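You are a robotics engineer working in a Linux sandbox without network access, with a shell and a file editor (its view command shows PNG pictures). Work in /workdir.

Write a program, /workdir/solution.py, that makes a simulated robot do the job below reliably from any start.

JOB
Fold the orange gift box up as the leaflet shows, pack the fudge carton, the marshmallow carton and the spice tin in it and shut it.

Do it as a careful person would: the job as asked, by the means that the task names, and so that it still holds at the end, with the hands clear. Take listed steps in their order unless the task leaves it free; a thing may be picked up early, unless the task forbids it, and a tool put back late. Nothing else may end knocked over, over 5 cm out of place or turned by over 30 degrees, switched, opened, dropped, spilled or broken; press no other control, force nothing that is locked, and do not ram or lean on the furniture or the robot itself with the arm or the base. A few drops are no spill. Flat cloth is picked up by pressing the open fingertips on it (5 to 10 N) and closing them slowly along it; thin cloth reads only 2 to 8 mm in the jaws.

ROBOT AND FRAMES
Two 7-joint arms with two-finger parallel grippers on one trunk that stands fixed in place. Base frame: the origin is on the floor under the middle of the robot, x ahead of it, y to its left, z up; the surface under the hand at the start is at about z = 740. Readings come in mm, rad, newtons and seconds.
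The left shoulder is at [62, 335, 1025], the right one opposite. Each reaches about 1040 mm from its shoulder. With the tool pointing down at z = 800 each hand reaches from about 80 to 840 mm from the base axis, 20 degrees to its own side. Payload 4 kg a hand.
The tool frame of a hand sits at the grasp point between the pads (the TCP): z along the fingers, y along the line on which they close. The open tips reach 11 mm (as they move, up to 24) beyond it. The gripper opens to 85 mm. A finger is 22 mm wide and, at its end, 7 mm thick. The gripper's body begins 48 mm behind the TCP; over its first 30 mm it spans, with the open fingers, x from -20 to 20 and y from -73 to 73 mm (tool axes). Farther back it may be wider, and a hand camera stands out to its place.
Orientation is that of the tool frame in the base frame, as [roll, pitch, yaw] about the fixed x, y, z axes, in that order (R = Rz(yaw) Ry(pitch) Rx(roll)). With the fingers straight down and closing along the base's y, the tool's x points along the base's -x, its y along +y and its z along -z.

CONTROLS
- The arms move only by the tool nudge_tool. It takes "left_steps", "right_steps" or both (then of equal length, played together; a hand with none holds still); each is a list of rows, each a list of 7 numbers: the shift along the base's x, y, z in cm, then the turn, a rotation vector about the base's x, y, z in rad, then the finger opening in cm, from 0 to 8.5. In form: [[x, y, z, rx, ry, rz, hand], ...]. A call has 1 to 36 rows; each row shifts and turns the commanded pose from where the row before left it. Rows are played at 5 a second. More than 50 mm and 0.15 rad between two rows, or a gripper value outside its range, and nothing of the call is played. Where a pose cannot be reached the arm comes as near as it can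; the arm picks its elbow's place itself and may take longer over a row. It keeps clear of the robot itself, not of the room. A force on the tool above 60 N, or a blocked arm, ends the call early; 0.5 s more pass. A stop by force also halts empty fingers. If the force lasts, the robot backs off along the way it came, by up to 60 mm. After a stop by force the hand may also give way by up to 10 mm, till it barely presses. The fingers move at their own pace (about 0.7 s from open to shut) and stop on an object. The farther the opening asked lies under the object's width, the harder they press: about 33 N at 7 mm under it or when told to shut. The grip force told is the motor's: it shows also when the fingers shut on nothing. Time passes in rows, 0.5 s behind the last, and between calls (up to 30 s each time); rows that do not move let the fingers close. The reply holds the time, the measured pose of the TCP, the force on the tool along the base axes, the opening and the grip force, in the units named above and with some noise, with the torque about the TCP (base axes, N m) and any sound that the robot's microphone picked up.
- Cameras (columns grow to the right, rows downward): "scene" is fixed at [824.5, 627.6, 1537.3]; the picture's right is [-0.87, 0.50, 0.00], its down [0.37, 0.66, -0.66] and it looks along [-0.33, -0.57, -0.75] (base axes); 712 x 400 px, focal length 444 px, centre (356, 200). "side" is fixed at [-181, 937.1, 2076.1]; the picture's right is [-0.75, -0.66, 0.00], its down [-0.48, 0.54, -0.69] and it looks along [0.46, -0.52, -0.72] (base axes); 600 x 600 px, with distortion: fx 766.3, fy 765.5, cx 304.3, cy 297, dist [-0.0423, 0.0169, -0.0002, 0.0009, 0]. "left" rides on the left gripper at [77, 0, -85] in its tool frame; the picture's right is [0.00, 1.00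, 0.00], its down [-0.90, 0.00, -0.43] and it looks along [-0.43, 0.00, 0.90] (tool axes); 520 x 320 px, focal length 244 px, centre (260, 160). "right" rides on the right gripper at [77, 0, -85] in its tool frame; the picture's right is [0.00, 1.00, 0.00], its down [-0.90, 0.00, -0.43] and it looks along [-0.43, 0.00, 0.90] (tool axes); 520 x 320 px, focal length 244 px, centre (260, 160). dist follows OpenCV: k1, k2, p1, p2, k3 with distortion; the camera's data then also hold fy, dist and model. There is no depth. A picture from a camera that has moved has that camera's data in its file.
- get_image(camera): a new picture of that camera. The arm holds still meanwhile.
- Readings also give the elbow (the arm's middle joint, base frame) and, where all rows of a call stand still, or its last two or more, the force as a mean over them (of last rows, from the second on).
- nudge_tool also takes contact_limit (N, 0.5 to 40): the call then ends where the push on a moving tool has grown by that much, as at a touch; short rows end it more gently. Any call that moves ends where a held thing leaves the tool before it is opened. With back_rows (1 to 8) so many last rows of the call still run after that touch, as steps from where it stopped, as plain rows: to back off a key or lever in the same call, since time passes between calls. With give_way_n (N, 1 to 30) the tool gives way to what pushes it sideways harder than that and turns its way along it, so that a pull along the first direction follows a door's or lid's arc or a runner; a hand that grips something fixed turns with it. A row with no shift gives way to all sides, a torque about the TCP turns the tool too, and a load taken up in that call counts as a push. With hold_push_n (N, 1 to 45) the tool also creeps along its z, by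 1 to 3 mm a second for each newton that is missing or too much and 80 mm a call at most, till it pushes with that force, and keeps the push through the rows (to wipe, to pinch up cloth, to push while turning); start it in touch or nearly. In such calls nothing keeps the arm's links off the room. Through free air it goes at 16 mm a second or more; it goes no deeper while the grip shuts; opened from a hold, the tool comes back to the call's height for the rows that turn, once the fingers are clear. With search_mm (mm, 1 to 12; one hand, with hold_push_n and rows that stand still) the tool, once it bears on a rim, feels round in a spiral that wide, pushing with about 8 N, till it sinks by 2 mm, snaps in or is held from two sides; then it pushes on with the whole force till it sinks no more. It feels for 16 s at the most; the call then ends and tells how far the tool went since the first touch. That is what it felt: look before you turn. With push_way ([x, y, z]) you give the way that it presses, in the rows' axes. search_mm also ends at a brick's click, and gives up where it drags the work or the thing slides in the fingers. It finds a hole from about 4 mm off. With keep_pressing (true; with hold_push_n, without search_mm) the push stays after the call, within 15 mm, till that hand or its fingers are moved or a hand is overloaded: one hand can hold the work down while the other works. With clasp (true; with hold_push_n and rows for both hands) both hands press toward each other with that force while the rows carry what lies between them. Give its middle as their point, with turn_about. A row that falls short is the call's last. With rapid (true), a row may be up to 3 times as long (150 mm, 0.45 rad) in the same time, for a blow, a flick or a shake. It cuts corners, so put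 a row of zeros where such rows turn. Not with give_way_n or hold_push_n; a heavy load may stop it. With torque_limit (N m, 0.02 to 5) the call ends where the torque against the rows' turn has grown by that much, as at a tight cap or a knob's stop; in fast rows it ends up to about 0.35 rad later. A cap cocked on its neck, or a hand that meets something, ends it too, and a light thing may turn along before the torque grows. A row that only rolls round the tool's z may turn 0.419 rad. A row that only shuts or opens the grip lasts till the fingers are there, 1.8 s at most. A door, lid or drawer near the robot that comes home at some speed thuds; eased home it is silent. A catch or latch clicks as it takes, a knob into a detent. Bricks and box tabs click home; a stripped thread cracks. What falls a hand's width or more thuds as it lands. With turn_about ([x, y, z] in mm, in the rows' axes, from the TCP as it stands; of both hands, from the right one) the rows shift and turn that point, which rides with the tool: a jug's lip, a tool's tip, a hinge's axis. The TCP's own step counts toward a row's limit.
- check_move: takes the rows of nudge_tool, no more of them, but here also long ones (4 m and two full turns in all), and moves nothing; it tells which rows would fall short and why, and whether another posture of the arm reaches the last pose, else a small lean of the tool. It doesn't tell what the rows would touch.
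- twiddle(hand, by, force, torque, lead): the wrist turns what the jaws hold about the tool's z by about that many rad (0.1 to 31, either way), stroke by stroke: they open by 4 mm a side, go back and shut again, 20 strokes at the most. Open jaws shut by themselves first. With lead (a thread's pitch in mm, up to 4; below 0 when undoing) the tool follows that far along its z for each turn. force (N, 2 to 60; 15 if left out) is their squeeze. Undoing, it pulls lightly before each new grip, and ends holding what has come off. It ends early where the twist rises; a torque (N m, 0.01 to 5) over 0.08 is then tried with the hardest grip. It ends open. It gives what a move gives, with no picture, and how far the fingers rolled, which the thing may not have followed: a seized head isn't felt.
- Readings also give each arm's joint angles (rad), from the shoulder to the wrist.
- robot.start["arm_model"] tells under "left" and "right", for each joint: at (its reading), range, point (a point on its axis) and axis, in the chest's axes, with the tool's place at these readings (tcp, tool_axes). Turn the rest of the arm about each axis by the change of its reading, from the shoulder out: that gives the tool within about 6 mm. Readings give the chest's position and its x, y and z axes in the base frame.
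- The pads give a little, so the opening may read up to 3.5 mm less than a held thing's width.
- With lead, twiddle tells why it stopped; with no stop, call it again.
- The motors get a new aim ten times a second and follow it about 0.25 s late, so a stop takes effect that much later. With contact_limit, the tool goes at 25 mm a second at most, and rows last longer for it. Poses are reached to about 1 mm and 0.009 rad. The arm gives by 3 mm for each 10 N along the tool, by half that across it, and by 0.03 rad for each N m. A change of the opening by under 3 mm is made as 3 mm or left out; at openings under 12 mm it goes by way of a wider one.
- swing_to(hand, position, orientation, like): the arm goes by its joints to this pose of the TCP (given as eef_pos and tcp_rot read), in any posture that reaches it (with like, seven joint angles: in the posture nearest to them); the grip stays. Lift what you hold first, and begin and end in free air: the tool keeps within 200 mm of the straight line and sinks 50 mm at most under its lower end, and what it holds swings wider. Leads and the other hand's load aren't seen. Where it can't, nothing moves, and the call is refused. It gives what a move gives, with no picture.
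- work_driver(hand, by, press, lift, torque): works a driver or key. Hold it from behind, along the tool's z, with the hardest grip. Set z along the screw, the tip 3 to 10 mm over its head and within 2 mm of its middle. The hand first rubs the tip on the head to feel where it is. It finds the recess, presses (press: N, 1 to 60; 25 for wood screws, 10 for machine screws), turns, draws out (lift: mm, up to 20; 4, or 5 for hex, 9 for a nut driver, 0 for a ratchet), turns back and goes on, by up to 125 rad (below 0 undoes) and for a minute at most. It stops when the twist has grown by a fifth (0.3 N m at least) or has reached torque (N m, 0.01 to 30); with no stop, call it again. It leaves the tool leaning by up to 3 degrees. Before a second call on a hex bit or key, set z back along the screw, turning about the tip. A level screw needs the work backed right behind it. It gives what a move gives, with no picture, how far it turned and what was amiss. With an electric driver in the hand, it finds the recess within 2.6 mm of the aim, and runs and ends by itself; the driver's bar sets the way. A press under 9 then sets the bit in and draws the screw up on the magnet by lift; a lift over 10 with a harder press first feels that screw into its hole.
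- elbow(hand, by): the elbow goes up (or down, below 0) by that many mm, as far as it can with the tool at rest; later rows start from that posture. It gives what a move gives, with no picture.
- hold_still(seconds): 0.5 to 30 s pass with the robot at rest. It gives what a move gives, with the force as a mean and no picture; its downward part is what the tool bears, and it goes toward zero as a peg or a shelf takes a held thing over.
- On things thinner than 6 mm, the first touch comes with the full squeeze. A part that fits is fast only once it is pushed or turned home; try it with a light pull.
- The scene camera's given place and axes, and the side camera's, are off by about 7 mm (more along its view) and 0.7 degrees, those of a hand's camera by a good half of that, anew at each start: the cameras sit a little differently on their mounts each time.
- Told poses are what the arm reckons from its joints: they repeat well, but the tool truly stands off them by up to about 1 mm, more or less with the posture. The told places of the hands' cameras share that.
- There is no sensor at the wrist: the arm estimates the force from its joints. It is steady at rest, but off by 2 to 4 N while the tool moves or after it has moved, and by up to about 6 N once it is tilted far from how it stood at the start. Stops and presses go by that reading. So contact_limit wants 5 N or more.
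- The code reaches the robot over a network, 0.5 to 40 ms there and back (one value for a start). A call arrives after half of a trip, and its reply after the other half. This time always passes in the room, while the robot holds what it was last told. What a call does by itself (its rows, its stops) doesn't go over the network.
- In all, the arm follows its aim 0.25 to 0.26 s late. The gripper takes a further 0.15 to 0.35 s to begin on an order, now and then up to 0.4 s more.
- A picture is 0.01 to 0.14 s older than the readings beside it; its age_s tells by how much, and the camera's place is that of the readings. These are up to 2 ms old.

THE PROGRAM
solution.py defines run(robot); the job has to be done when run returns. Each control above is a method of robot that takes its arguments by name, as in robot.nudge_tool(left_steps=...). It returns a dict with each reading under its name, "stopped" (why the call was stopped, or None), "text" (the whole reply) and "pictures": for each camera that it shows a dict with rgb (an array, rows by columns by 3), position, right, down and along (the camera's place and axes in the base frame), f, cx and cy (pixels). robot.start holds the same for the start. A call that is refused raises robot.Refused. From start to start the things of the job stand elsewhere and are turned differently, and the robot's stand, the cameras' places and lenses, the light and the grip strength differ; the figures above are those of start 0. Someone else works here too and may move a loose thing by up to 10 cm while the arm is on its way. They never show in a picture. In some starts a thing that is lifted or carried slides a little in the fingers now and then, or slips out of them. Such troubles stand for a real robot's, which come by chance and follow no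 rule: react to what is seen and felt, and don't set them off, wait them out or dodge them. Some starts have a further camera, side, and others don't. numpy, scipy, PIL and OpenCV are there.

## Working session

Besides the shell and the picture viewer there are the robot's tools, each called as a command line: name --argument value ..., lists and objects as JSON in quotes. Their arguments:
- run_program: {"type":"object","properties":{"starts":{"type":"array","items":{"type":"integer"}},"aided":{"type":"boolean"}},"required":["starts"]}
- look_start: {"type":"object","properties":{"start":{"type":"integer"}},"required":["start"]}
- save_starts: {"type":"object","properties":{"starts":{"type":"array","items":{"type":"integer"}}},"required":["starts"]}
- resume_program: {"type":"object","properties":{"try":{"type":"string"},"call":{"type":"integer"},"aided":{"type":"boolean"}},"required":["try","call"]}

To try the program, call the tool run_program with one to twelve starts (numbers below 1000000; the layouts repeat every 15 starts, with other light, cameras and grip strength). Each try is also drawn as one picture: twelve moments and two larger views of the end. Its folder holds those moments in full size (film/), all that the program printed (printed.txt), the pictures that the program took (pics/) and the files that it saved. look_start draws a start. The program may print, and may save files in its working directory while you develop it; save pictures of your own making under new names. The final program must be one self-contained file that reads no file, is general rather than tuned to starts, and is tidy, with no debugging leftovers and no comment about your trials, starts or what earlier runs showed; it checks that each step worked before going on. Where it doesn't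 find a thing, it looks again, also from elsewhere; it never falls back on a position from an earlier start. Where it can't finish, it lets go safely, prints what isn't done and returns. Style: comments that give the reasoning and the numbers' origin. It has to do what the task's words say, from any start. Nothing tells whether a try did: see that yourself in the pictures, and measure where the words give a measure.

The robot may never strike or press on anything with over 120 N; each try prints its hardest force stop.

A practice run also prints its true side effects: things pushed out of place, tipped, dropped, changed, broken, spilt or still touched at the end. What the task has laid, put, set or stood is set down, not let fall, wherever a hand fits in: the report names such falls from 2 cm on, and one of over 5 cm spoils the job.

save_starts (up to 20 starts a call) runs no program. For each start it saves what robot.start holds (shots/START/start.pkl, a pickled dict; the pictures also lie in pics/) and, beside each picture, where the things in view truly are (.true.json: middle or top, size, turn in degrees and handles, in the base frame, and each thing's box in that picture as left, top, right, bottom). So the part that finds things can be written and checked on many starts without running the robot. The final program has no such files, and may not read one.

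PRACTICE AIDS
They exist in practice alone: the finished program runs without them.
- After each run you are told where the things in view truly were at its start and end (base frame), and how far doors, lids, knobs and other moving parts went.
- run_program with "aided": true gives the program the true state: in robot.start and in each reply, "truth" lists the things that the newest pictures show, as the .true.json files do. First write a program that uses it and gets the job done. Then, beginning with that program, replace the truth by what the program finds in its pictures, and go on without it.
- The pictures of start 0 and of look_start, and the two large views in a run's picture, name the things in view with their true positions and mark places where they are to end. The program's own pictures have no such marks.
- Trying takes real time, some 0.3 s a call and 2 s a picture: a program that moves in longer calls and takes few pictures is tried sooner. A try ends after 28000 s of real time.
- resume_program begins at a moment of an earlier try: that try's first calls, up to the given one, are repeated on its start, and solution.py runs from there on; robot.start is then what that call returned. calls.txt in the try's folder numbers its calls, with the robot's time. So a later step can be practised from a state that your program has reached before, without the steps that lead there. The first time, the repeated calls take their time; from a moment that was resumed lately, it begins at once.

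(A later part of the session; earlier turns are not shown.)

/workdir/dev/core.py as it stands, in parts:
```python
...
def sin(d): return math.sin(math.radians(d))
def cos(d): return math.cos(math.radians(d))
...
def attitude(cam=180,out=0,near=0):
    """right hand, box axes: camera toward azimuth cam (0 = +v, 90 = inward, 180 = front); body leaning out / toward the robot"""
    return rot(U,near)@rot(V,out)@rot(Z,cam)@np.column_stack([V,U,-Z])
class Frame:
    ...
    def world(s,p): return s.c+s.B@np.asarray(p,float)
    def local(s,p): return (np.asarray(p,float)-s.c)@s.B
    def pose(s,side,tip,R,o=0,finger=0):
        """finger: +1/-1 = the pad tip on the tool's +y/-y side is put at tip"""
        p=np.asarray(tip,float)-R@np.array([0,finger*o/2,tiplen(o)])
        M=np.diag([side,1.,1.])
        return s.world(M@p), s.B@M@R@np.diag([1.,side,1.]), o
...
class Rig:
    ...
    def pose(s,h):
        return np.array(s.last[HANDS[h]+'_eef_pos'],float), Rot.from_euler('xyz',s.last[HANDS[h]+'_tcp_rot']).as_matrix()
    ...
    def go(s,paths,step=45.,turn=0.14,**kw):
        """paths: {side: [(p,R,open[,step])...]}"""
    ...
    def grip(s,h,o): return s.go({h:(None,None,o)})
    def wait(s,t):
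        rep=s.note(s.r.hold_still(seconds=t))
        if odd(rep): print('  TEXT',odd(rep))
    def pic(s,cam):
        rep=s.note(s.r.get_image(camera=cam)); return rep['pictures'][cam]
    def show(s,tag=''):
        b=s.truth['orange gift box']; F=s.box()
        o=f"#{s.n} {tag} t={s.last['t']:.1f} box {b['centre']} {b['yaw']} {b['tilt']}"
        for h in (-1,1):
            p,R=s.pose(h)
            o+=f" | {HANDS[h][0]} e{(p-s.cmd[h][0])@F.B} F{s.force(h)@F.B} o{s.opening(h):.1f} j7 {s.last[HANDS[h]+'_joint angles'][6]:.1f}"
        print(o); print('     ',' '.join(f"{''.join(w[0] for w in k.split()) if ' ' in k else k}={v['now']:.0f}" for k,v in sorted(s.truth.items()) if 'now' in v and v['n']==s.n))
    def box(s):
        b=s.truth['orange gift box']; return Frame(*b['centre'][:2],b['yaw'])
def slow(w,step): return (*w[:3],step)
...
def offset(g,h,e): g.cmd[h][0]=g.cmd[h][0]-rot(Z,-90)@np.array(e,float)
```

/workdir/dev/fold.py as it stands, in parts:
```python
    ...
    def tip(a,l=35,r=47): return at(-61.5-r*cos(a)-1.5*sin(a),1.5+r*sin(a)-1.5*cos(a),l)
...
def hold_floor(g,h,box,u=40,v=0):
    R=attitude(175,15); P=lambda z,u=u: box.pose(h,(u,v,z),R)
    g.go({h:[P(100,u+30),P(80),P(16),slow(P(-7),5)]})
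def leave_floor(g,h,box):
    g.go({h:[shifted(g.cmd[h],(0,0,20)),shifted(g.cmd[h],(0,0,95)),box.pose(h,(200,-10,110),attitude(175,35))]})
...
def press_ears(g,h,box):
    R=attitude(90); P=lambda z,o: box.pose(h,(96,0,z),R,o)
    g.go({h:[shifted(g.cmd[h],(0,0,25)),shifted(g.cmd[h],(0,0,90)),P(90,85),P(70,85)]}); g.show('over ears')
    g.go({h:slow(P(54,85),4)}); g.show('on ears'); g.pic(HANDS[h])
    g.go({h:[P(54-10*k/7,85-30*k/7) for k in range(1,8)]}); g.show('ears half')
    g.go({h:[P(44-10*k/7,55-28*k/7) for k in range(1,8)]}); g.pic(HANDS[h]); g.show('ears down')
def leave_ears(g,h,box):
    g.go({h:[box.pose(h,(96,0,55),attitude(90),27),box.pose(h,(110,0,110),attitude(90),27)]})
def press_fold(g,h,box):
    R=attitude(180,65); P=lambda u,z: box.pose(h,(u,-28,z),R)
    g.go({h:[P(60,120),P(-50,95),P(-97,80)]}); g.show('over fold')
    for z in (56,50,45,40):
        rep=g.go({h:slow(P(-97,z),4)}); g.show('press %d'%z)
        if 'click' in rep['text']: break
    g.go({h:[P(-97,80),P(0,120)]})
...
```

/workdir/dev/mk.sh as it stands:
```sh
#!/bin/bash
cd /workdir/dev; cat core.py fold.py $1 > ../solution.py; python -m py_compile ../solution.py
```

```bash
cd /workdir; cat dev/fold.py; echo ------; cat dev/m1.py; echo ------; cat dev/m3.py; echo -----; sed -n '/^def run/,$p' runs/027_start4/solution.py
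```

```text
def pins(g,box,goals):
    R=attitude(0); P=lambda F,u,v,z: {h:F.pose(h,(u,v,z),R) for h in HANDS}
    def both(ws,**k): return g.go({h:[w[h] for w in ws] for h in HANDS},**k)
    both([P(box,150,138,70),P(box,150,138,8)]); both([P(box,148,137,-.3),P(box,128,129,-.3),P(box,121,127,-.3)],step=8); g.show('pinned')
    both([P(F,121,127,-.3) for F in goals],step=20,turn=.08); g.show('moved')
    both([P(goals[-1],130,130,1),P(goals[-1],135,132,15),P(goals[-1],160,100,110)],step=30)
def pull(g,h,box,goal):
    P=lambda F,v,z: F.pose(h,(0,v,z),attitude(180),85)
    g.go({h:[P(box,-30,70),P(box,-40,10),slow(P(box,-51,8),6),slow(P(goal,-51,8),15)]}); g.show('pulled')
def front_wall(g,box,lean=35):
    RL=attitude(180,30,-20)
    hold=lambda z,d=0: box.pose(-1,(-20-d,15-d,z),RL)
    def at(v,z,l): return box.pose(1,(42,v,z),attitude(-90,0,l),85,1)
    g.go({-1:[box.pose(-1,(140,60,120),attitude(90)),box.pose(-1,(120,40,110),RL)],1:[box.pose(1,(150,-60,130),attitude(-90),85)]})
    g.go({-1:[hold(40),hold(12),slow(hold(-6,2),5)],1:[at(-135,40,lean),at(-130,-12,lean),at(-130,-12,lean)]}); g.show('held')
    def edge(a,l,pre=2.5,d=12):
        return at(-61.5-(57.8-pre)*cos(a)+d*sin(l),1.5+(57.8-pre)*sin(a)-d*cos(l),l)
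    def tip(a,l=35,r=47): return at(-61.5-r*cos(a)-1.5*sin(a),1.5+r*sin(a)-1.5*cos(a),l)
    g.go({1:[slow(edge(0,lean),6)]+[edge(a,lean) for a in (8,16,25,35,45)]}); g.show('hooked')
    g.go({1:[tip(a,lean+(35-lean)*(a-60)/78) for a in np.linspace(60,138,7)]}); g.show('over')
    g.wait(4)
    g.go({1:[tip(a) for a in (120,100,80,65)]+[at(-100,90,20)]}); g.show('front done')
def back_wall(g,box,ve):
    RL=attitude(90,20,0)
    def rock(t,z):
        T=rot(U,t); e=np.array([0,ve,0.]); return box.pose(-1,e+T@(np.array([-40,-4,z])-e),T@RL,56)
    def under(a,u,out,n,r=135):
        return box.pose(1,(u,61.5+r*cos(a)+n*sin(a),1.5+r*sin(a)-n*cos(a)),attitude(90,out))
    g.go({-1:[box.pose(-1,(0,-10,30),attitude(180),56),box.pose(-1,(-20,-4,85),attitude(180),56),rock(0,85),rock(0,14)],1:[box.pose(1,(190,150,130),attitude(45,20)),box.pose(1,(165,196,80),attitude(90,62)),box.pose(1,(165,196,50),attitude(90,62)),box.pose(1,(165,196,14),attitude(90,62))]}); g.show('beside wing')
    g.go({-1:[slow(rock(0,0),5),rock(7,0),rock(14,0)]}); g.show('tilted')
    g.go({1:[slow(box.pose(1,(100,196,14),attitude(90,62)),20)]}); g.show('under'); g.pic('scene')
    g.go({-1:[rock(7,-2),rock(0,-5),rock(-2,-7)]}); g.show('held')
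    g.go({1:[under(a,u,o,n) for a,u,o,n in ((15,97,62,10),(25,90,70,12),(35,85,75,12),(45,85,75,12))]}); g.show('half'); g.pic('scene')
    g.go({1:[under(a,85,75,13) for a in np.linspace(55,88,4)]}); g.show('up'); g.pic('scene')
    g.wait(3)
    g.go({1:[under(a,85,75,13) for a in (70,55,40)]+[under(35,200,70,13),box.pose(1,(230,160,130),attitude(45,35)),box.pose(1,(230,140,120),attitude(-45,35))]}); g.show('released'); g.pic('scene')
def ear_pinch(g,h,box,v,a0,a1,a2,lam=37):
    R0=rot(V,lam)@attitude(-90)
    def P(a,o,back=0):
        T=rot(U,a-90); return box.pose(h,np.array([0,v,1.5])+T@(np.array([126,0,27.])-back*R0[:,2]),T@R0,o)
    g.go({h:[P(a0,45,60),P(a0,45)]}); g.show('at ear'); g.grip(h,0); g.show('pinched')
    g.go({-h:[shifted(g.cmd[-h],(0,0,25)),box.pose(-h,(0,0,100),attitude(90,20)),box.pose(-h,(230,-20,130),attitude(160,25))]}); g.show('free')
    g.go({h:[P(a,0) for a in np.linspace(a0,a1,12)]}); g.show('over'); g.pic('scene'); g.pic('left')
    g.wait(4)
    g.go({h:[P(a,0) for a in np.linspace(a1,a2,7)]}); g.show('back'); g.grip(h,35); g.go({h:P(a2,35,60)}); g.show('let go')
def hold_floor(g,h,box,u=40,v=0):
    R=attitude(175,15); P=lambda z,u=u: box.pose(h,(u,v,z),R)
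    g.go({h:[P(100,u+30),P(80),P(16),slow(P(-7),5)]})
def leave_floor(g,h,box):
    g.go({h:[shifted(g.cmd[h],(0,0,20)),shifted(g.cmd[h],(0,0,95)),box.pose(h,(200,-10,110),attitude(175,35))]})
def ears(g,h,box,walls):
    R=attitude(175,40)
    for end,wall in ((-1,walls[0]),(1,walls[1])):
        z=24; hinge=61.5+z/math.tan(math.radians(wall))
        def P(a,r=41,z=z):
            n=1.5+11*abs(cos(a))+5*abs(sin(a))
            return box.pose(h,(95+r*cos(a)+n*sin(a),end*(hinge-r*sin(a)+n*cos(a)),z),R)
        g.go({h:[box.pose(h,(185,end*80,z+10),R),P(-12,70),P(-12)]})
        g.go({h:[P(a) for a in np.linspace(0,162,10)]}); g.show('ear over')
        g.wait(3)
        g.go({h:[P(a) for a in (145,128,110,92,75)]+[box.pose(h,(180,end*20,z+10),R)]}); g.show('ear done')
def press_ears(g,h,box):
    R=attitude(90); P=lambda z,o: box.pose(h,(96,0,z),R,o)
    g.go({h:[shifted(g.cmd[h],(0,0,25)),shifted(g.cmd[h],(0,0,90)),P(90,85),P(70,85)]}); g.show('over ears')
    g.go({h:slow(P(54,85),4)}); g.show('on ears'); g.pic(HANDS[h])
    g.go({h:[P(54-10*k/7,85-30*k/7) for k in range(1,8)]}); g.show('ears half')
    g.go({h:[P(44-10*k/7,55-28*k/7) for k in range(1,8)]}); g.pic(HANDS[h]); g.show('ears down')
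def leave_ears(g,h,box):
    g.go({h:[box.pose(h,(96,0,55),attitude(90),27),box.pose(h,(110,0,110),attitude(90),27)]})
def press_fold(g,h,box):
    R=attitude(180,65); P=lambda u,z: box.pose(h,(u,-28,z),R)
    g.go({h:[P(60,120),P(-50,95),P(-97,80)]}); g.show('over fold')
    for z in (56,50,45,40):
        rep=g.go({h:slow(P(-97,z),4)}); g.show('press %d'%z)
        if 'click' in rep['text']: break
    g.go({h:[P(-97,80),P(0,120)]})
def side_wall(g,h,box,first):
    def P(tip,out,o,v=18): return box.pose(h,(tip[0],v,tip[1]),attitude(180,out),o,inner)
    inner=1 if attitude(180)[0,1]<0 else -1
    arc=lambda a,r=100,n=9: (98.2+r*cos(a)+n*sin(a),1.5+r*sin(a)-n*cos(a))
    g.go({h:[P((250,40),55,0,-43),P((245,-27),55,0,-43),P((204,-27),55,0,-43)]}); g.show('under side')
    g.go({h:[P(arc(-8,105),55,0,-43),P(arc(5,104),55,0,-43),P(arc(20,102),55,0,-43),P(arc(35),57,0,-20),P(arc(50,97),58,20,10),P(arc(65,95),60,40)]}); g.show('side 65')
    assert g.truth[HANDS[h]+' outer wall']['now']>45
    def two(a,b):
        d=np.subtract(a,b); return P(a,math.degrees(math.atan2(d[1],-d[0])),float(np.hypot(*d)))
    if first:
        g.go({h:[two((110,93),(130,52)),two((90,91),(112,51))]}); g.show('side a'); g.wait(1.5)
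        g.go({h:[two((110,93),(130,52)),P(arc(65,95),60,40),P(arc(50,95),60,40)]}); g.show('eased')
        press_ears(g,-h,box)
        g.go({h:P(arc(65,95),60,40)})
    g.go({h:[two((110,93),(130,52)),two((90,91),(112,51))]}); g.show('side a')
    g.go({h:[two((78,87),(102,49)),two((68,78),(100,45))]}); g.show('side b')
    g.go({h:[two((65,66),(100,41)),two((65,60),(100,39))]}); g.show('side c')
    g.go({h:[two((66,54),(100,38)),two((68,47),(100,35))]}); g.show('side d')
    g.go({h:[two((72,39),(100,32)),two((78,30),(100,27))]}); g.show('side e')
    g.go({h:[two((85,20),(100,20)),box.pose(h,(95,18,15),attitude(180),0)]}); g.show('side g')
    if first: leave_ears(g,-h,box)
    else: unpinch(g,-h,box,18)
    press_fold(g,-h,box)
def wall_grip(box,h,v,z,o): return box.pose(h,(95,v,z),attitude(180),o)
def pinch_wall(g,h,box,v,z=25):
    g.go({h:[wall_grip(box,h,v,95,36),wall_grip(box,h,v,z,36)]}); g.grip(h,0)
def unpinch(g,h,box,v):
    g.grip(h,32); g.go({h:wall_grip(box,h,v,100,32)})
def tuck(g,h,box,hinge,lam=70):
    R0=rot(V,lam)@attitude(90)
    def P(a,o,back=0):
        T=rot(U,a); return box.pose(h,np.array([0,hinge,179.])+T@(np.array([52,0,22.])-back*R0[:,2]),T@R0,o)
    g.go({h:[box.pose(h,(200,-20,160),attitude(150,60),45),P(0,45,110),P(0,45,60),P(0,45)]}); g.show('at tuck'); g.pic(HANDS[h]); g.grip(h,0); g.show('pinched')
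    g.go({h:[P(a,0) for a in np.linspace(0,122,16)]}); g.show('tuck over'); g.pic('scene'); g.wait(2)
    g.go({h:[P(a,0) for a in np.linspace(122,72,7)]}); g.show('back'); g.grip(h,35); g.go({h:P(72,35,100)}); g.show('let go')
def wing(g,h,box,hinge):
    R=attitude(180,75)
    def P(a,r=39,z=132):
        n=1.5+11*abs(cos(a))+2*abs(sin(a)); lead=12*sin(min(180,a*2)) if a>0 else 0
        return box.pose(h,(87+r*cos(a)+n*sin(a),hinge-r*sin(a)+n*cos(a)-lead,z),R)
    g.go({h:[box.pose(h,(200,hinge-10,150),R),box.pose(h,(190,hinge+25,135),R),P(-15)]}); g.show('at wing')
    g.go({h:[P(a) for a in np.linspace(0,90,7)]}); g.show('wing 90')
    g.go({h:[P(a) for a in np.linspace(105,158,5)]}); g.show('wing over'); g.pic(HANDS[h]); g.wait(3)
    g.go({h:[P(a) for a in (140,120,100,80)]+[box.pose(h,(170,10,135),R)]}); g.pic(HANDS[h]); g.show('wing done')
------
def run(robot):
    g=Rig(robot); XE=437.
    g.pic('side'); g.show('start'); box=g.box()
    for h in HANDS: swing(g,h,Frame(500,0,-90).pose(h,(200,0,220),attitude(0)))
    pins(g,box,[Frame(XE+90,-30,-90)]); g.show('off')
    front_wall(g,g.box())
    box=g.box(); goal=Frame(XE+22,-30,-90)
    g.go({-1:[shifted(g.cmd[-1],(0,0,25)),box.pose(-1,(0,10,60),attitude(180),85)],1:box.pose(1,(190,0,130),attitude(-45),0)})
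    pull(g,-1,box,goal)
    back_wall(g,g.box(),-22)
    ear_pinch(g,1,g.box(),61.5,55,135,78)
------
def run(robot):
    g=Rig(robot); offset(g,1,(-.9,.6,10)); g.show('resumed'); box=g.box()
    side_wall(g,-1,g.box(),True); box=g.box()
    g.go({-1:wall_grip(box,-1,18,9,0),1:box.pose(1,(200,-30,120),attitude(180,55))}); g.pic('right'); g.show('ready')
    side_wall(g,1,g.box(),False); g.pic('side'); g.show('done')
-----
def run(robot):
    g=Rig(robot); XE=437.; g.show('resumed'); box=g.box()
    g.go({1:[box.pose(1,(220,60,130),attitude(c,30)) for c in (-45,45,110)]+[box.pose(1,(220,0,110),attitude(175,35))]})
    hold_floor(g,-1,box,0); g.show('held')
    ears(g,1,g.box(),(72,76))
    leave_floor(g,-1,box); box=g.box()
    g.go({1:box.pose(1,(190,0,110),attitude(175,25))})
    hold_floor(g,1,box,35); g.show('held')
    ears(g,-1,g.box(),(72,76))
    side_wall(g,-1,g.box(),True); box=g.box()
    g.go({-1:wall_grip(box,-1,18,9,0),1:box.pose(1,(200,-30,120),attitude(180,55))}); g.pic('right'); g.show('ready')
    side_wall(g,1,g.box(),False); g.pic('side'); g.show('done')
```

```bash
cd /workdir; ls runs/028_start4 runs/028_start4/pics runs/028_start4/film; cat runs/028_start4/printed.txt | cut -c1-260; cat runs/028_start4/calls.txt | tail -35 | cut -c1-140
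```

```text
runs/028_start4:
calls.txt
film
film.png
pics
printed.txt
solution.py

runs/028_start4/film:
00_94s.png
01_103s.png
02_110s.png
03_126s.png
04_133s.png
05_140s.png
06_150s.png
07_158s.png
08_167s.png
09_189s.png
10_200s.png
11_207s.png

runs/028_start4/pics:
091_right.json
091_right.png
095_right.json
095_right.png
113_right.json
113_right.png
#0 resumed t=152.7 box [462.0, -26.0, 741.0] -90.0 0 | l e[0. 0. 0.] F[-1.1  0.2  1.6] o0.0 j7 2.6 | r e[-0.9  0.6 10. ] F[ 3.  -3.2 23.3] o0.0 j7 2.0
      
#1 under side t=154.4 box [462.0, -26.0, 741.0] -90.0 0 | l e[ 0.6  0.5 -0.8] F[-2.2  0.6  0.7] o0.0 j7 2.7 | r e[-1.   0.7 10. ] F[ 3.3 -3.  23. ] o0.0 j7 2.0
      bw=66 fw=68 lbe=89 lfe=90 liw=0 low=0 lwt=0 lid=0 rbe=87 rfe=91 row=1 rwt=0
#2 side 65 t=156.6 box [462.0, -26.0, 741.0] -90.0 0 | l e[ 0.4  0.2 -0.4] F[-2.2 -0.6  1.3] o40.0 j7 2.7 | r e[-1.1  0.8 10. ] F[ 3.5 -2.9 23.4] o0.0 j7 2.0
      bw=66 fw=68 lbe=89 lfe=90 liw=4 llw=0 low=60 lwt=5 rbe=87 rfe=91 row=1
#3 side a t=158.1 box [462.0, -26.0, 741.0] -90.0 0 | l e[0.1 0.2 0.2] F[-4.5  1.7  2.5] o45.5 j7 2.6 | r e[-1.2  0.8 10. ] F[ 3.3 -2.9 23.2] o0.0 j7 2.0
      bw=66 fw=68 lbe=97 lfe=98 liw=5 llw=0 low=93 lwt=6 rbe=87 rfe=91 row=1
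#5 eased t=161.7 box [462.0, -26.0, 741.0] -90.0 0 | l e[0.3 0.1 0.3] F[-0.4  0.4  2.4] o39.5 j7 2.7 | r e[-1.3  0.9 10. ] F[ 3.3 -2.7 23.2] o0.0 j7 2.0
      bw=66 fw=68 lbe=89 lfe=90 liw=1 low=50 lwt=1 rbe=87 rfe=91 row=1 rwt=0
#6 over ears t=165.2 box [462.0, -27.0, 741.0] -90.0 0 | l e[0.3 0.4 0.2] F[-0.1  0.3  2.6] o39.5 j7 2.7 | r e[-0.2 -0.4 -2.4] F[ 0.3  1.8 -1.2] o84.8 j7 0.8
      lbe=89 lfe=90 liw=1 low=50 lwt=1 rbe=87 rfe=91 riw=-0 rlw=22 row=1 rwt=0
#7 on ears t=166.5 box [462.0, -27.0, 741.0] -90.0 0 | l e[0.4 0.3 0.2] F[-0.2  0.4  2.7] o39.5 j7 2.7 | r e[-0.6  1.1  2.2] F[1.4 1.1 5.4] o87.2 j7 0.8
      lbe=88 lfe=90 liw=1 low=50 lwt=1 rbe=88 rfe=91 riw=-0 rlw=22 row=1 rwt=0
#9 ears half t=179.6 box [462.0, -27.0, 742.0] -90.0 0 | l e[0.3 0.3 0.2] F[-0.3  0.4  2.7] o39.5 j7 2.7 | r e[-1.3  0.6  3. ] F[-0.3  0.2  9.4] o57.5 j7 0.8
      fw=92 lbe=88 liw=1 low=49 lwt=1 rbe=89 rfe=92 riw=-0 rlw=13 row=1 rwt=0
#11 ears down t=183.2 box [462.0, -27.0, 741.0] -90.0 0 | l e[0.3 0.2 0.3] F[-0.4  0.2  2.4] o39.5 j7 2.7 | r e[-1.7  1.3  6. ] F[ 0.1 -1.4 14. ] o28.8 j7 0.8
      bw=90 lbe=88 liw=1 low=50 lwt=1 rbe=88 rfe=92 riw=-0 rlw=10 row=1 rwt=0
#13 side a t=185.4 box [462.0, -27.0, 742.0] -90.0 0 | l e[-0.3  0.8  0.2] F[-3.6  0.8  2.4] o45.5 j7 2.6 | r e[-1.5  1.4  5.9] F[ 0.3 -1.2 13.7] o28.8 j7 0.8
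      lbe=90 lfe=90 liw=8 llw=0 low=90 lwt=9 rbe=89 rfe=92 rlw=10 row=1 rwt=0
#14 side b t=186.5 box [462.0, -27.0, 741.0] -90.0 0 | l e[-0.5  0.8  0.1] F[-3.9  1.5  3.9] o46.0 j7 2.3 | r e[-1.7  1.4  5.8] F[-0.2 -1.  13.4] o28.8 j7 0.8
      lbe=90 lfe=90 liw=12 llw=0 low=90 lwt=48 rbe=89 rfe=92 rlw=9 row=1 rwt=0
#15 side c t=187.6 box [465.0, -28.0, 742.0] -92.0 0 | l e[-4.   3.5  2.3] F[-11.    1.7   6.5] o41.2 j7 2.2 | r e[-0.6  1.1  5.6] F[ 1.3 -2.2 13.4] o28.8 j7 0.8
      lbe=89 lfe=90 liw=11 llw=6 low=84 lwt=83 rbe=90 rfe=92 rlw=9 row=1 rwt=0
#16 side d t=188.5 box [465.0, -30.0, 741.0] -91.0 0 | l e[0.8 1.5 3.1] F[-3.2  2.6  7.6] o34.0 j7 2.1 | r e[-1.6  1.2  5.4] F[-0.4 -1.4 12. ] o28.8 j7 0.8
      lbe=89 lfe=90 liw=32 llw=-0 low=85 lwt=87 rbe=92 rfe=94 rlw=11 row=0 rwt=0
#17 side e t=189.4 box [465.0, -30.0, 741.0] -91.0 0 | l e[2.6 0.7 2.3] F[0.9 0.6 5.3] o21.5 j7 2.0 | r e[-1.7  0.8  5.2] F[-1.8 -0.8 11.6] o29.2 j7 0.8
      lbe=90 lfe=90 liw=81 llw=-0 low=88 lwt=78 rbe=92 rfe=94 rlw=11 row=0 rwt=0
#18 side g t=190.9 box [465.0, -30.0, 741.0] -91.0 0 | l e[4.3 0.5 8.5] F[ 1.7 -1.7 14.3] o9.5 j7 1.9 | r e[-1.8  1.2  4.9] F[-1.7 -1.4 11.2] o29.2 j7 0.8
      lbe=90 lfe=90 liw=110 llw=-0 low=90 lwt=70 rbe=93 rfe=94 rlw=11 row=0 rwt=0
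#20 over fold t=196.3 box [467.0, -30.0, 742.0] -90.0 0 | l e[4.2 0.7 8.5] F[ 1.4 -2.  13.4] o9.2 j7 1.9 | r e[-0.1 -0.4 -2. ] F[-3.6  2.8 -0.5] o0.0 j7 2.3
      bw=88 fw=91 lbe=90 lfe=90 liw=109 llw=-0 low=90 lwt=71 lid=-1 rfe=91 tf=-0
#21 press 56 t=198.0 box [467.0, -30.0, 743.0] -90.0 1 | l e[3.8 0.9 8.2] F[ 0.3 -1.5 13.3] o9.2 j7 1.9 | r e[-0.1 -0.4 10. ] F[ 1.1  1.2 19.9] o0.0 j7 2.3
      bw=88 fw=91 lbe=90 lfe=90 liw=109 llw=-0 low=90 lwt=72 lid=-1 rfe=91 tf=-0
#22 press 50 t=199.0 box [467.0, -30.0, 744.0] -91.0 1 | l e[3.5 1.  8.1] F[ 0.  -1.1 13. ] o9.2 j7 1.9 | r e[-0.2 -0.4 15.6] F[ 3.3 -0.2 30.5] o0.0 j7 2.3
      bw=88 fw=91 lbe=90 lfe=90 liw=108 llw=-0 low=90 lwt=72 lid=-1 rfe=91 tf=-0
#23 press 45 t=199.9 box [467.0, -29.0, 744.0] -91.0 1 | l e[3.2 1.4 8. ] F[-0.4 -0.7 12.2] o9.5 j7 1.9 | r e[-0.3 -0.3 19.9] F[ 5.2 -1.1 39.3] o0.0 j7 2.3
      bw=88 fw=91 lbe=90 lfe=90 liw=106 llw=-0 low=90 lwt=74 lid=-1 rfe=91 tf=-0
#24 press 40 t=200.8 box [467.0, -29.0, 744.0] -91.0 2 | l e[2.9 1.5 7.5] F[-0.6 -0.2 11.2] o9.5 j7 1.9 | r e[-0.3 -0.3 23.9] F[ 5.9 -1.4 45.4] o0.0 j7 2.3
      bw=88 fw=91 lbe=90 lfe=90 liw=101 llw=-0 low=90 lwt=80 lid=-1 rfe=91 tf=-0
  TEXT ['heard: click, click']
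#27 ready t=205.2 box [471.0, -30.0, 741.0] -90.0 0 | l e[ 1.9 -0.4 13.5] F[-4.5 -8.  24. ] o9.5 j7 1.9 | r e[-0.4 -0.3 -2.5] F[-2.4  2.6 -1.1] o0.0 j7 2.7
      bw=88 fw=91 lbe=90 lfe=90 liw=101 llw=-0 low=90 lwt=80 lid=-1 riw=-0 rlw=16
  TEXT ['stopped in row 6 (right hand): the force on the tool passed its limit at 67 N (the readings are from after the stop); the commanded pose is now the measured one']
Traceback (most recent call last):
  File "solution.py", line 261, in run
    side_wall(g,1,g.box(),False); g.pic('side'); g.show('done')
    ~~~~~~~~~^^^^^^^^^^^^^^^^^^^
  File "solution.py", line 217, in side_wall
    g.go({h:[P((250,40),55,0,-43),P((245,-27),55,0,-43),P((204,-27),55,0,-43)]}); g.show('under side')
    ~~~~^^^^^^^^^^^^^^^^^^^^^^^^^^^^^^^^^^^^^^^^^^^^^^^^^^^^^^^^^^^^^^^^^^^^^^^^
  File "solution.py", line 81, in go
    assert 'passed its limit' not in rep['stopped']
           ^^^^^^^^^^^^^^^^^^^^^^^^^^^^^^^^^^^^^^^^
AssertionError
53 136.9 s nudge_tool
54 140.4 s hold_still
55 142.5 s nudge_tool
56 144.0 s nudge_tool
57 146.5 s nudge_tool
58 150.0 s hold_still
59 152.7 s nudge_tool
60 154.4 s nudge_tool
61 156.6 s nudge_tool
62 158.1 s nudge_tool
63 160.1 s hold_still
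64 161.7 s nudge_tool
65 165.2 s nudge_tool
66 166.5 s nudge_tool
67 166.6 s get_image
68 179.6 s nudge_tool
69 183.2 s nudge_tool
70 183.2 s get_image
71 183.9 s nudge_tool
72 185.4 s nudge_tool
73 186.5 s nudge_tool
74 187.6 s nudge_tool
75 188.5 s nudge_tool
76 189.4 s nudge_tool
77 190.9 s nudge_tool
78 192.0 s nudge_tool
79 196.3 s nudge_tool
80 198.0 s nudge_tool
81 199.0 s nudge_tool
82 199.9 s nudge_tool
83 200.8 s nudge_tool
84 202.9 s nudge_tool
85 205.2 s nudge_tool
86 205.2 s get_image
87 206.9 s nudge_tool
```

View /workdir/start0/pics/000_scene.png

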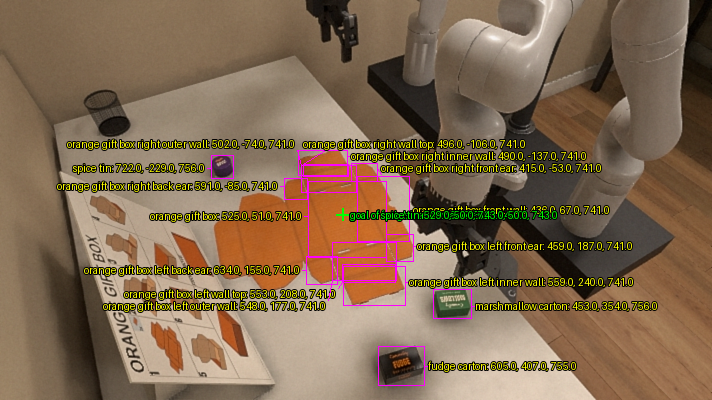

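View /workdir/runs/028_start4/film.png

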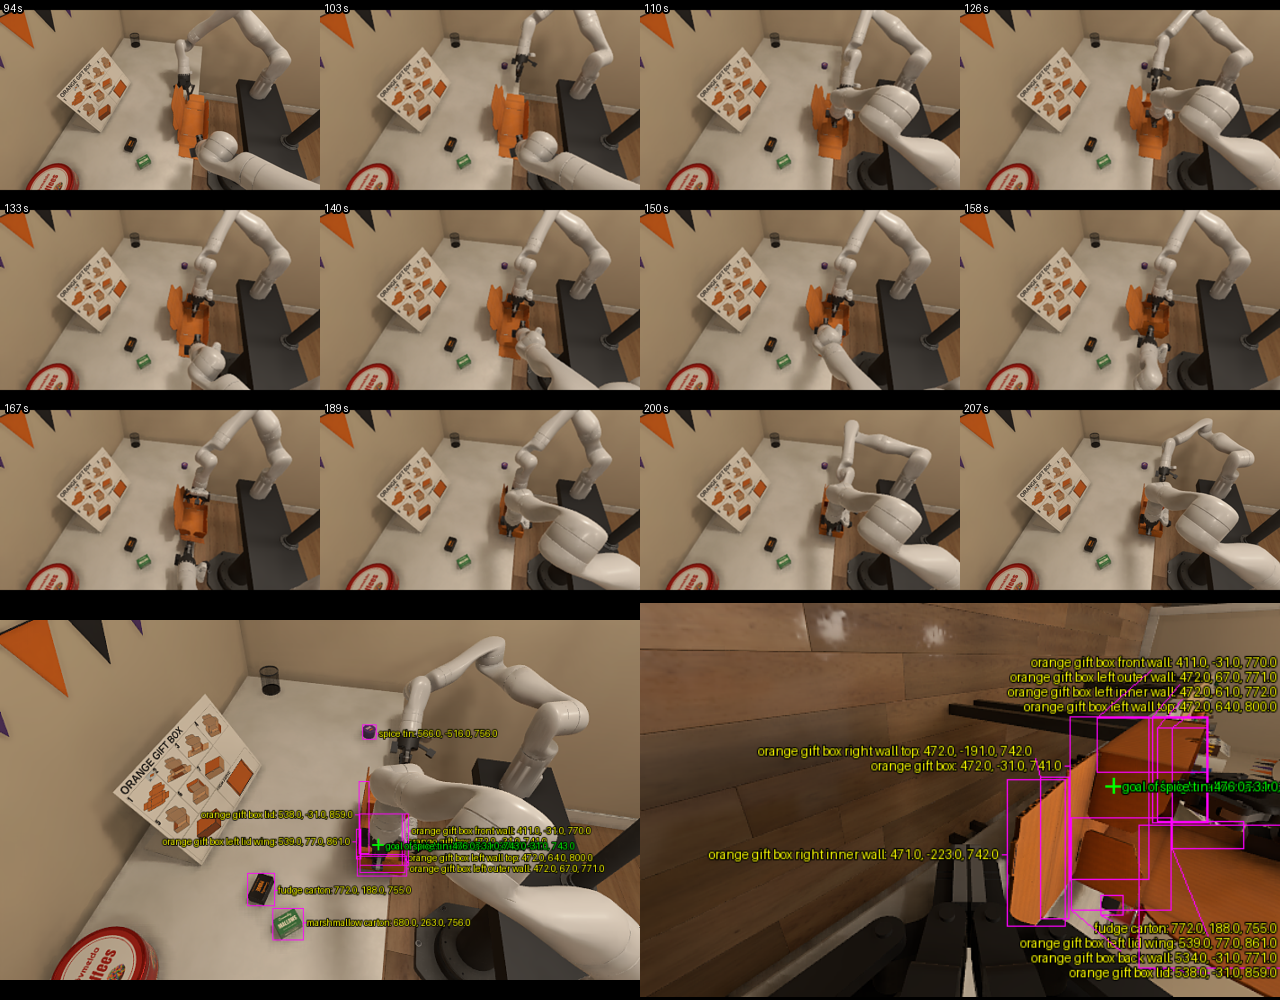

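View /workdir/runs/028_start4/pics/113_right.png

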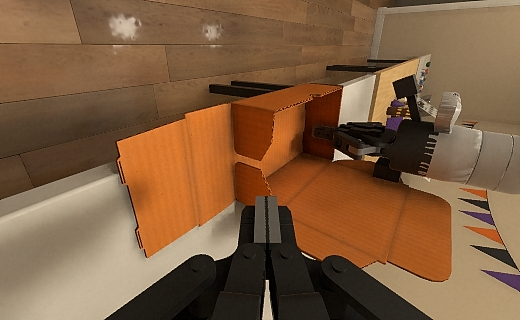

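```bash
cd /workdir; cp dev/fold.py dev/fold_old.py; python - <<'E'
s=open('dev/fold.py').read()
a=s.index('def press_fold'); b=s.index('def tuck')
new='''def press_fold(g,h,box,u=94.5):
    R=attitude(180,58); P=lambda u,z: box.pose(h,(u,-28,z),R)
    g.go({h:[P(60,120),P(-50,95),P(-u,80)]}); g.show('over fold'); clicks=0
    for z in (56,51,46,41):
        rep=g.go({h:slow(P(-u,z),4)}); g.show('press %d'%z)
        clicks+=rep['text'].count('click')
        if clicks>=2 and z<=46: break
    g.go({h:[P(-u,80),P(0,120)]})
INNER=1 if attitude(180)[0,1]<0 else -1
def roller(box,h,tip,out,o,v=18): return box.pose(h,(tip[0],v,tip[1]),attitude(180,out),o,INNER)
def arc(a,r=100,n=9): return (98.2+r*cos(a)+n*sin(a),1.5+r*sin(a)-n*cos(a))
def two(box,h,a,b):
    d=np.subtract(a,b); return roller(box,h,a,math.degrees(math.atan2(d[1],-d[0])),float(np.hypot(*d)))
def outer_wall(g,h,box,ve):
    P=lambda *a: roller(box,h,*a); v=ve-21
    g.go({h:[P((250,40),55,0,v),P((245,-27),55,0,v),P((204,-27),55,0,v)]}); g.show('under side')
    g.go({h:[P(arc(-8,105),55,0,v),P(arc(5,104),55,0,v),P(arc(20,102),55,0,v),P(arc(35),57,0,-20),P(arc(50,97),58,20,10),P(arc(65,95),60,40)]}); g.show('side 65')
    g.go({h:[two(box,h,(110,93),(130,52)),two(box,h,(90,91),(112,51))]}); g.show('side a'); g.wait(1.5)
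    g.go({h:[two(box,h,(110,93),(130,52)),P(arc(65,95),60,40),P(arc(50,95),60,20),P(arc(38,100),57,0)]}); g.show('eased')
def leave_outer(g,h,box):
    P=lambda *a: roller(box,h,*a)
    g.go({h:[P(arc(36,150),55,0,0),P((230,150),35,0,0)]})
def reach_outer(g,h,box):
    P=lambda *a: roller(box,h,*a)
    g.go({h:[P((230,150),35,0,0),P(arc(36,150),55,0),P(arc(36,100),57,0)]})
def roll(g,h,box):
    P=lambda *a: roller(box,h,*a); T=lambda a,b: two(box,h,a,b)
    g.go({h:[P(arc(50,97),58,20),P(arc(65,95),60,40),T((110,93),(130,52)),T((90,91),(112,51))]}); g.show('side a')
    g.go({h:[T((78,87),(102,50)),T((68,78),(100,50))]}); g.show('side b')
    g.go({h:[T((64,68),(100,50)),T((62,60),(100,50))]}); g.show('side c')
    g.go({h:[T((63,52),(100,48)),T((66,44),(100,43))]}); g.show('side d')
    g.go({h:[T((72,36),(100,36)),T((80,28),(100,28))]}); g.show('side e')
    g.go({h:[T((86,22),(100,22))]}); g.show('side f'); g.grip(h,0); g.show('side g')
def wall_grip(box,h,v,z,o): 
    p,R,_=box.pose(h,(95,v,z),attitude(180),10); return p,R,o
def pinch_wall(g,h,box,v,z=22):
    g.go({h:[wall_grip(box,h,v,95,36),wall_grip(box,h,v,z,36)]}); g.grip(h,0)
def unpinch(g,h,box,v):
    g.grip(h,32); g.go({h:wall_grip(box,h,v,100,32)})
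def carry(g,h,box,goal):
    p,R=g.pose(h); T=goal.B@box.B.T
    g.go({h:(goal.world(box.local(p)),T@R,None)},step=25)
'''
open('dev/fold.py','w').write(s[:a]+new+s[b:])
E
cat > dev/m3.py <<'E'
def run(robot):
    g=Rig(robot); XE=437.; offset(g,1,(-.9,.6,10)); g.show('resumed'); box=g.box()
    outer_wall(g,-1,box,XE-box.c[0]); leave_outer(g,-1,box)
    leave_floor(g,1,box); box=g.box()
    g.go({-1:box.pose(-1,(120,0,150),attitude(175,20)),1:box.pose(1,(220,-20,110),attitude(180,45))})
    hold_floor(g,-1,box,30); g.show('held'); box=g.box()
    outer_wall(g,1,box,XE-box.c[0]); box=g.box()
    press_ears(g,-1,box); box=g.box()
    roll(g,1,box)
    leave_ears(g,-1,box); g.show('left ears'); goal=Frame(XE+100,-30,-90)
    carry(g,1,g.box(),goal); g.show('carried'); g.grip(1,11); g.show('loose')
    press_fold(g,-1,g.box()); g.grip(1,0); g.pic('left'); g.show('first done'); box=g.box()
    reach_outer(g,-1,box); roll(g,-1,box); g.grip(-1,11)
    unpinch(g,1,box,18); g.show('unpinched')
    press_fold(g,1,g.box()); g.pic('right'); g.show('second done')
E
dev/mk.sh m3.py
```

```text
(no output)
```

resume_program --try "runs/027_start4" --call 59 --aided true

```text
start 4: the program ran to its end; ended at 268 s after 56 calls; force stops 0; side effects: gift box on the floor; picture: runs/029_start4/film.png
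truly, at the start (base frame, mm): orange gift box middle [591.0, -22.0, 741.0], turned -95.0 degrees; fudge carton middle [772.0, 188.0, 755.0], turned 84.0 degrees; orange gift box inside top [595.0, -22.0, 743.0], turned -95.0 degrees; marshmallow carton middle [680.0, 263.0, 756.0], turned -137.0 degrees; spice tin middle [566.0, -516.0, 756.0], turned 52.0 degrees; orange gift box right inner wall middle [576.0, -213.0, 741.0], turned to 0.0 degrees (shut 90.0, open 0.0); orange gift box right front ear middle [492.0, -136.0, 741.0], turned to -0.0 degrees (shut 90.0, open 0.0); orange gift box right wall top middle [578.0, -181.0, 741.0], turned to 0.0 degrees (shut 90.0, open 0.0); orange gift box right outer wall middle [581.0, -149.0, 741.0], turned to 0.0 degrees (shut 90.0, open 0.0); orange gift box right back ear middle [670.0, -151.0, 741.0], turned to 0.0 degrees (shut 90.0, open 0.0); orange gift box left front ear middle [512.0, 107.0, 741.0], turned to -0.0 degrees (shut 90.0, open 0.0); orange gift box front wall middle [501.0, -14.0, 741.0], turned to 0.0 degrees (shut 90.0, open 0.0); orange gift box left inner wall middle [607.0, 169.0, 741.0], turned to 0.0 degrees (shut 90.0, open 0.0); orange gift box left wall top middle [604.0, 138.0, 741.0], turned to 0.0 degrees (shut 90.0, open 0.0); orange gift box left outer wall middle [602.0, 105.0, 741.0], turned to 0.0 degrees (shut 90.0, open 0.0); orange gift box back wall middle [682.0, -29.0, 741.0], turned to -0.0 degrees (shut 90.0, open 0.0)
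truly, at the end (base frame, mm): orange gift box middle [424.0, 19.0, 60.0], turned -119.0 degrees; fudge carton middle [772.0, 188.0, 755.0], turned 84.0 degrees; marshmallow carton middle [680.0, 263.0, 756.0], turned -137.0 degrees; spice tin middle [566.0, -516.0, 756.0], turned 52.0 degrees
truly, parts that move: orange gift box right inner wall turns from 90 (shut) to 0 (open) degrees: 0 at the start, -10.9 to 5.1 on the way, -0.2 at the end; orange gift box right front ear turns from 90 (shut) to 0 (open) degrees: -0 at the start, -0 to 99.7 on the way, 82.5 at the end; orange gift box right wall top turns from 90 (shut) to 0 (open) degrees: 0 at the start, -10.2 to 6.5 on the way, -2.7 at the end; orange gift box right outer wall turns from 90 (shut) to 0 (open) degrees: 0 at the start, 0 to 98.2 on the way, 98.2 at the end; orange gift box right back ear turns from 90 (shut) to 0 (open) degrees: 0 at the start, 0 to 119.1 on the way, 119.1 at the end; orange gift box left front ear turns from 90 (shut) to 0 (open) degrees: -0 at the start, -0 to 99.3 on the way, 90 at the end; orange gift box front wall turns from 90 (shut) to 0 (open) degrees: 0 at the start, 0 to 76.3 on the way, 76.1 at the end; orange gift box left inner wall turns from 90 (shut) to 0 (open) degrees: 0 at the start, -92.2 to 5.1 on the way, -92.2 at the end
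-89.0 0 | l e[0.7 0.4 0.7] F[-1.2 -0.6  0.2] o39.5 j7 2.1 | r e[-0.3 -0.4 -1.7] F[-0.5  0.5 -0.2] o0.0 j7 2.2
      lbe=88 lfe=90 liw=1 llw=-0 low=47 lwt=1 rbe=86 riw=-1 rlw=22 row=39 rwt=-3
#43 side d t=248.7 box [473.0, -23.0, 741.0] -89.0 0 | l e[0.4 0.8 0.8] F[-1.   0.9  1.3] o34.5 j7 2.0 | r e[-0.2 -0.4 -1.7] F[-0.4  0.5 -0.3] o0.0 j7 2.2
      lbe=88 lfe=90 liw=1 llw=-0 low=42 lwt=0 rbe=86 riw=-1 rlw=22 row=39 rwt=-3
#44 side e t=250.2 box [473.0, -31.0, 741.0] -89.0 0 | l e[0.3 0.3 0.1] F[-0.6 -0.4  0.8] o19.5 j7 1.9 | r e[-0.3 -0.4 -1.7] F[-0.5  0.5 -0.1] o0.0 j7 2.2
      lbe=88 lfe=90 liw=-0 llw=-0 low=35 lwt=-0 rbe=86 riw=-1 rlw=22 row=39 rwt=-3
#45 side f t=251.4 box [473.0, -33.0, 741.0] -89.0 0 | l e[ 1.1 -0.  -0.2] F[-1.3 -0.2  1.2] o14.5 j7 1.9 | r e[-0.3 -0.4 -1.7] F[-0.5  0.5 -0.3] o0.0 j7 2.2
      lbe=88 lfe=90 liw=-0 llw=-0 low=38 lwt=-1 rbe=86 riw=-1 rlw=22 row=39 rwt=-3
#46 side g t=252.5 box [473.0, -33.0, 741.0] -89.0 0 | l e[ 1.1 -0.  -0.2] F[-1.3 -0.3  1.3] o0.0 j7 1.9 | r e[-0.3 -0.4 -1.7] F[-0.4  0.5 -0.2] o0.0 j7 2.2
      lbe=88 lfe=90 liw=-0 llw=-0 low=38 lwt=-1 rbe=86 riw=-1 rlw=22 row=39 rwt=-3
  TEXT ['stopped in row 7 (right hand): the arm was blocked; the commanded pose is now the measured one']
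#49 unpinched t=257.9 box [436.0, 45.0, 769.0] -105.0 16 | l e[0. 0. 0.] F[-5.3  1.8  1.7] o10.8 j7 2.0 | r e[0. 0. 0.] F[ 1.5  3.3 -0.9] o31.2 j7 1.9
      bw=65 lbe=138 liw=-92 low=105 lwt=20 lid=-1 rbe=119 riw=-0 rlw=16 row=98 rwt=-3
  TEXT ['heard: thud']
#50 over fold t=261.9 box [424.0, 19.0, 60.0] -119.0 73 | l e[0.9 0.9 0. ] F[-1.8  1.   0.7] o10.8 j7 2.0 | r e[-0.7 -0.5 -0.4] F[-3.3  0.4 -1.2] o0.0 j7 2.0
      
#51 press 56 t=263.8 box [424.0, 19.0, 60.0] -119.0 73 | l e[0.9 0.9 0. ] F[-1.7  1.   0.6] o10.8 j7 2.0 | r e[-0.7 -1.  -0.5] F[-3.8  1.  -1. ] o0.0 j7 2.0
      
#52 press 51 t=264.7 box [424.0, 19.0, 60.0] -119.0 73 | l e[0.9 0.9 0. ] F[-1.8  1.   0.6] o10.8 j7 2.0 | r e[-1.3 -0.4 -0. ] F[-3.5  0.9 -0.3] o0.0 j7 2.0
      
#53 press 46 t=265.6 box [424.0, 19.0, 60.0] -119.0 73 | l e[0.9 0.8 0. ] F[-1.7  0.9  0.7] o10.8 j7 2.0 | r e[-1.  -0.6 -0.2] F[-4.1  0.9 -0.8] o0.0 j7 2.0
      
#54 press 41 t=266.6 box [424.0, 19.0, 60.0] -119.0 73 | l e[0.9 0.8 0. ] F[-1.9  1.1  0.7] o10.8 j7 2.0 | r e[-1.1 -0.3 -0.2] F[-3.3  0.4 -0.6] o0.0 j7 2.0
      
#56 second done t=267.9 box [424.0, 19.0, 60.0] -119.0 73 | l e[1.  0.9 0. ] F[-1.9  1.   0.5] o10.8 j7 2.0 | r e[-0.5 -1.3 -0. ] F[-3.3  1.7  0. ] o0.0 j7 1.9
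```

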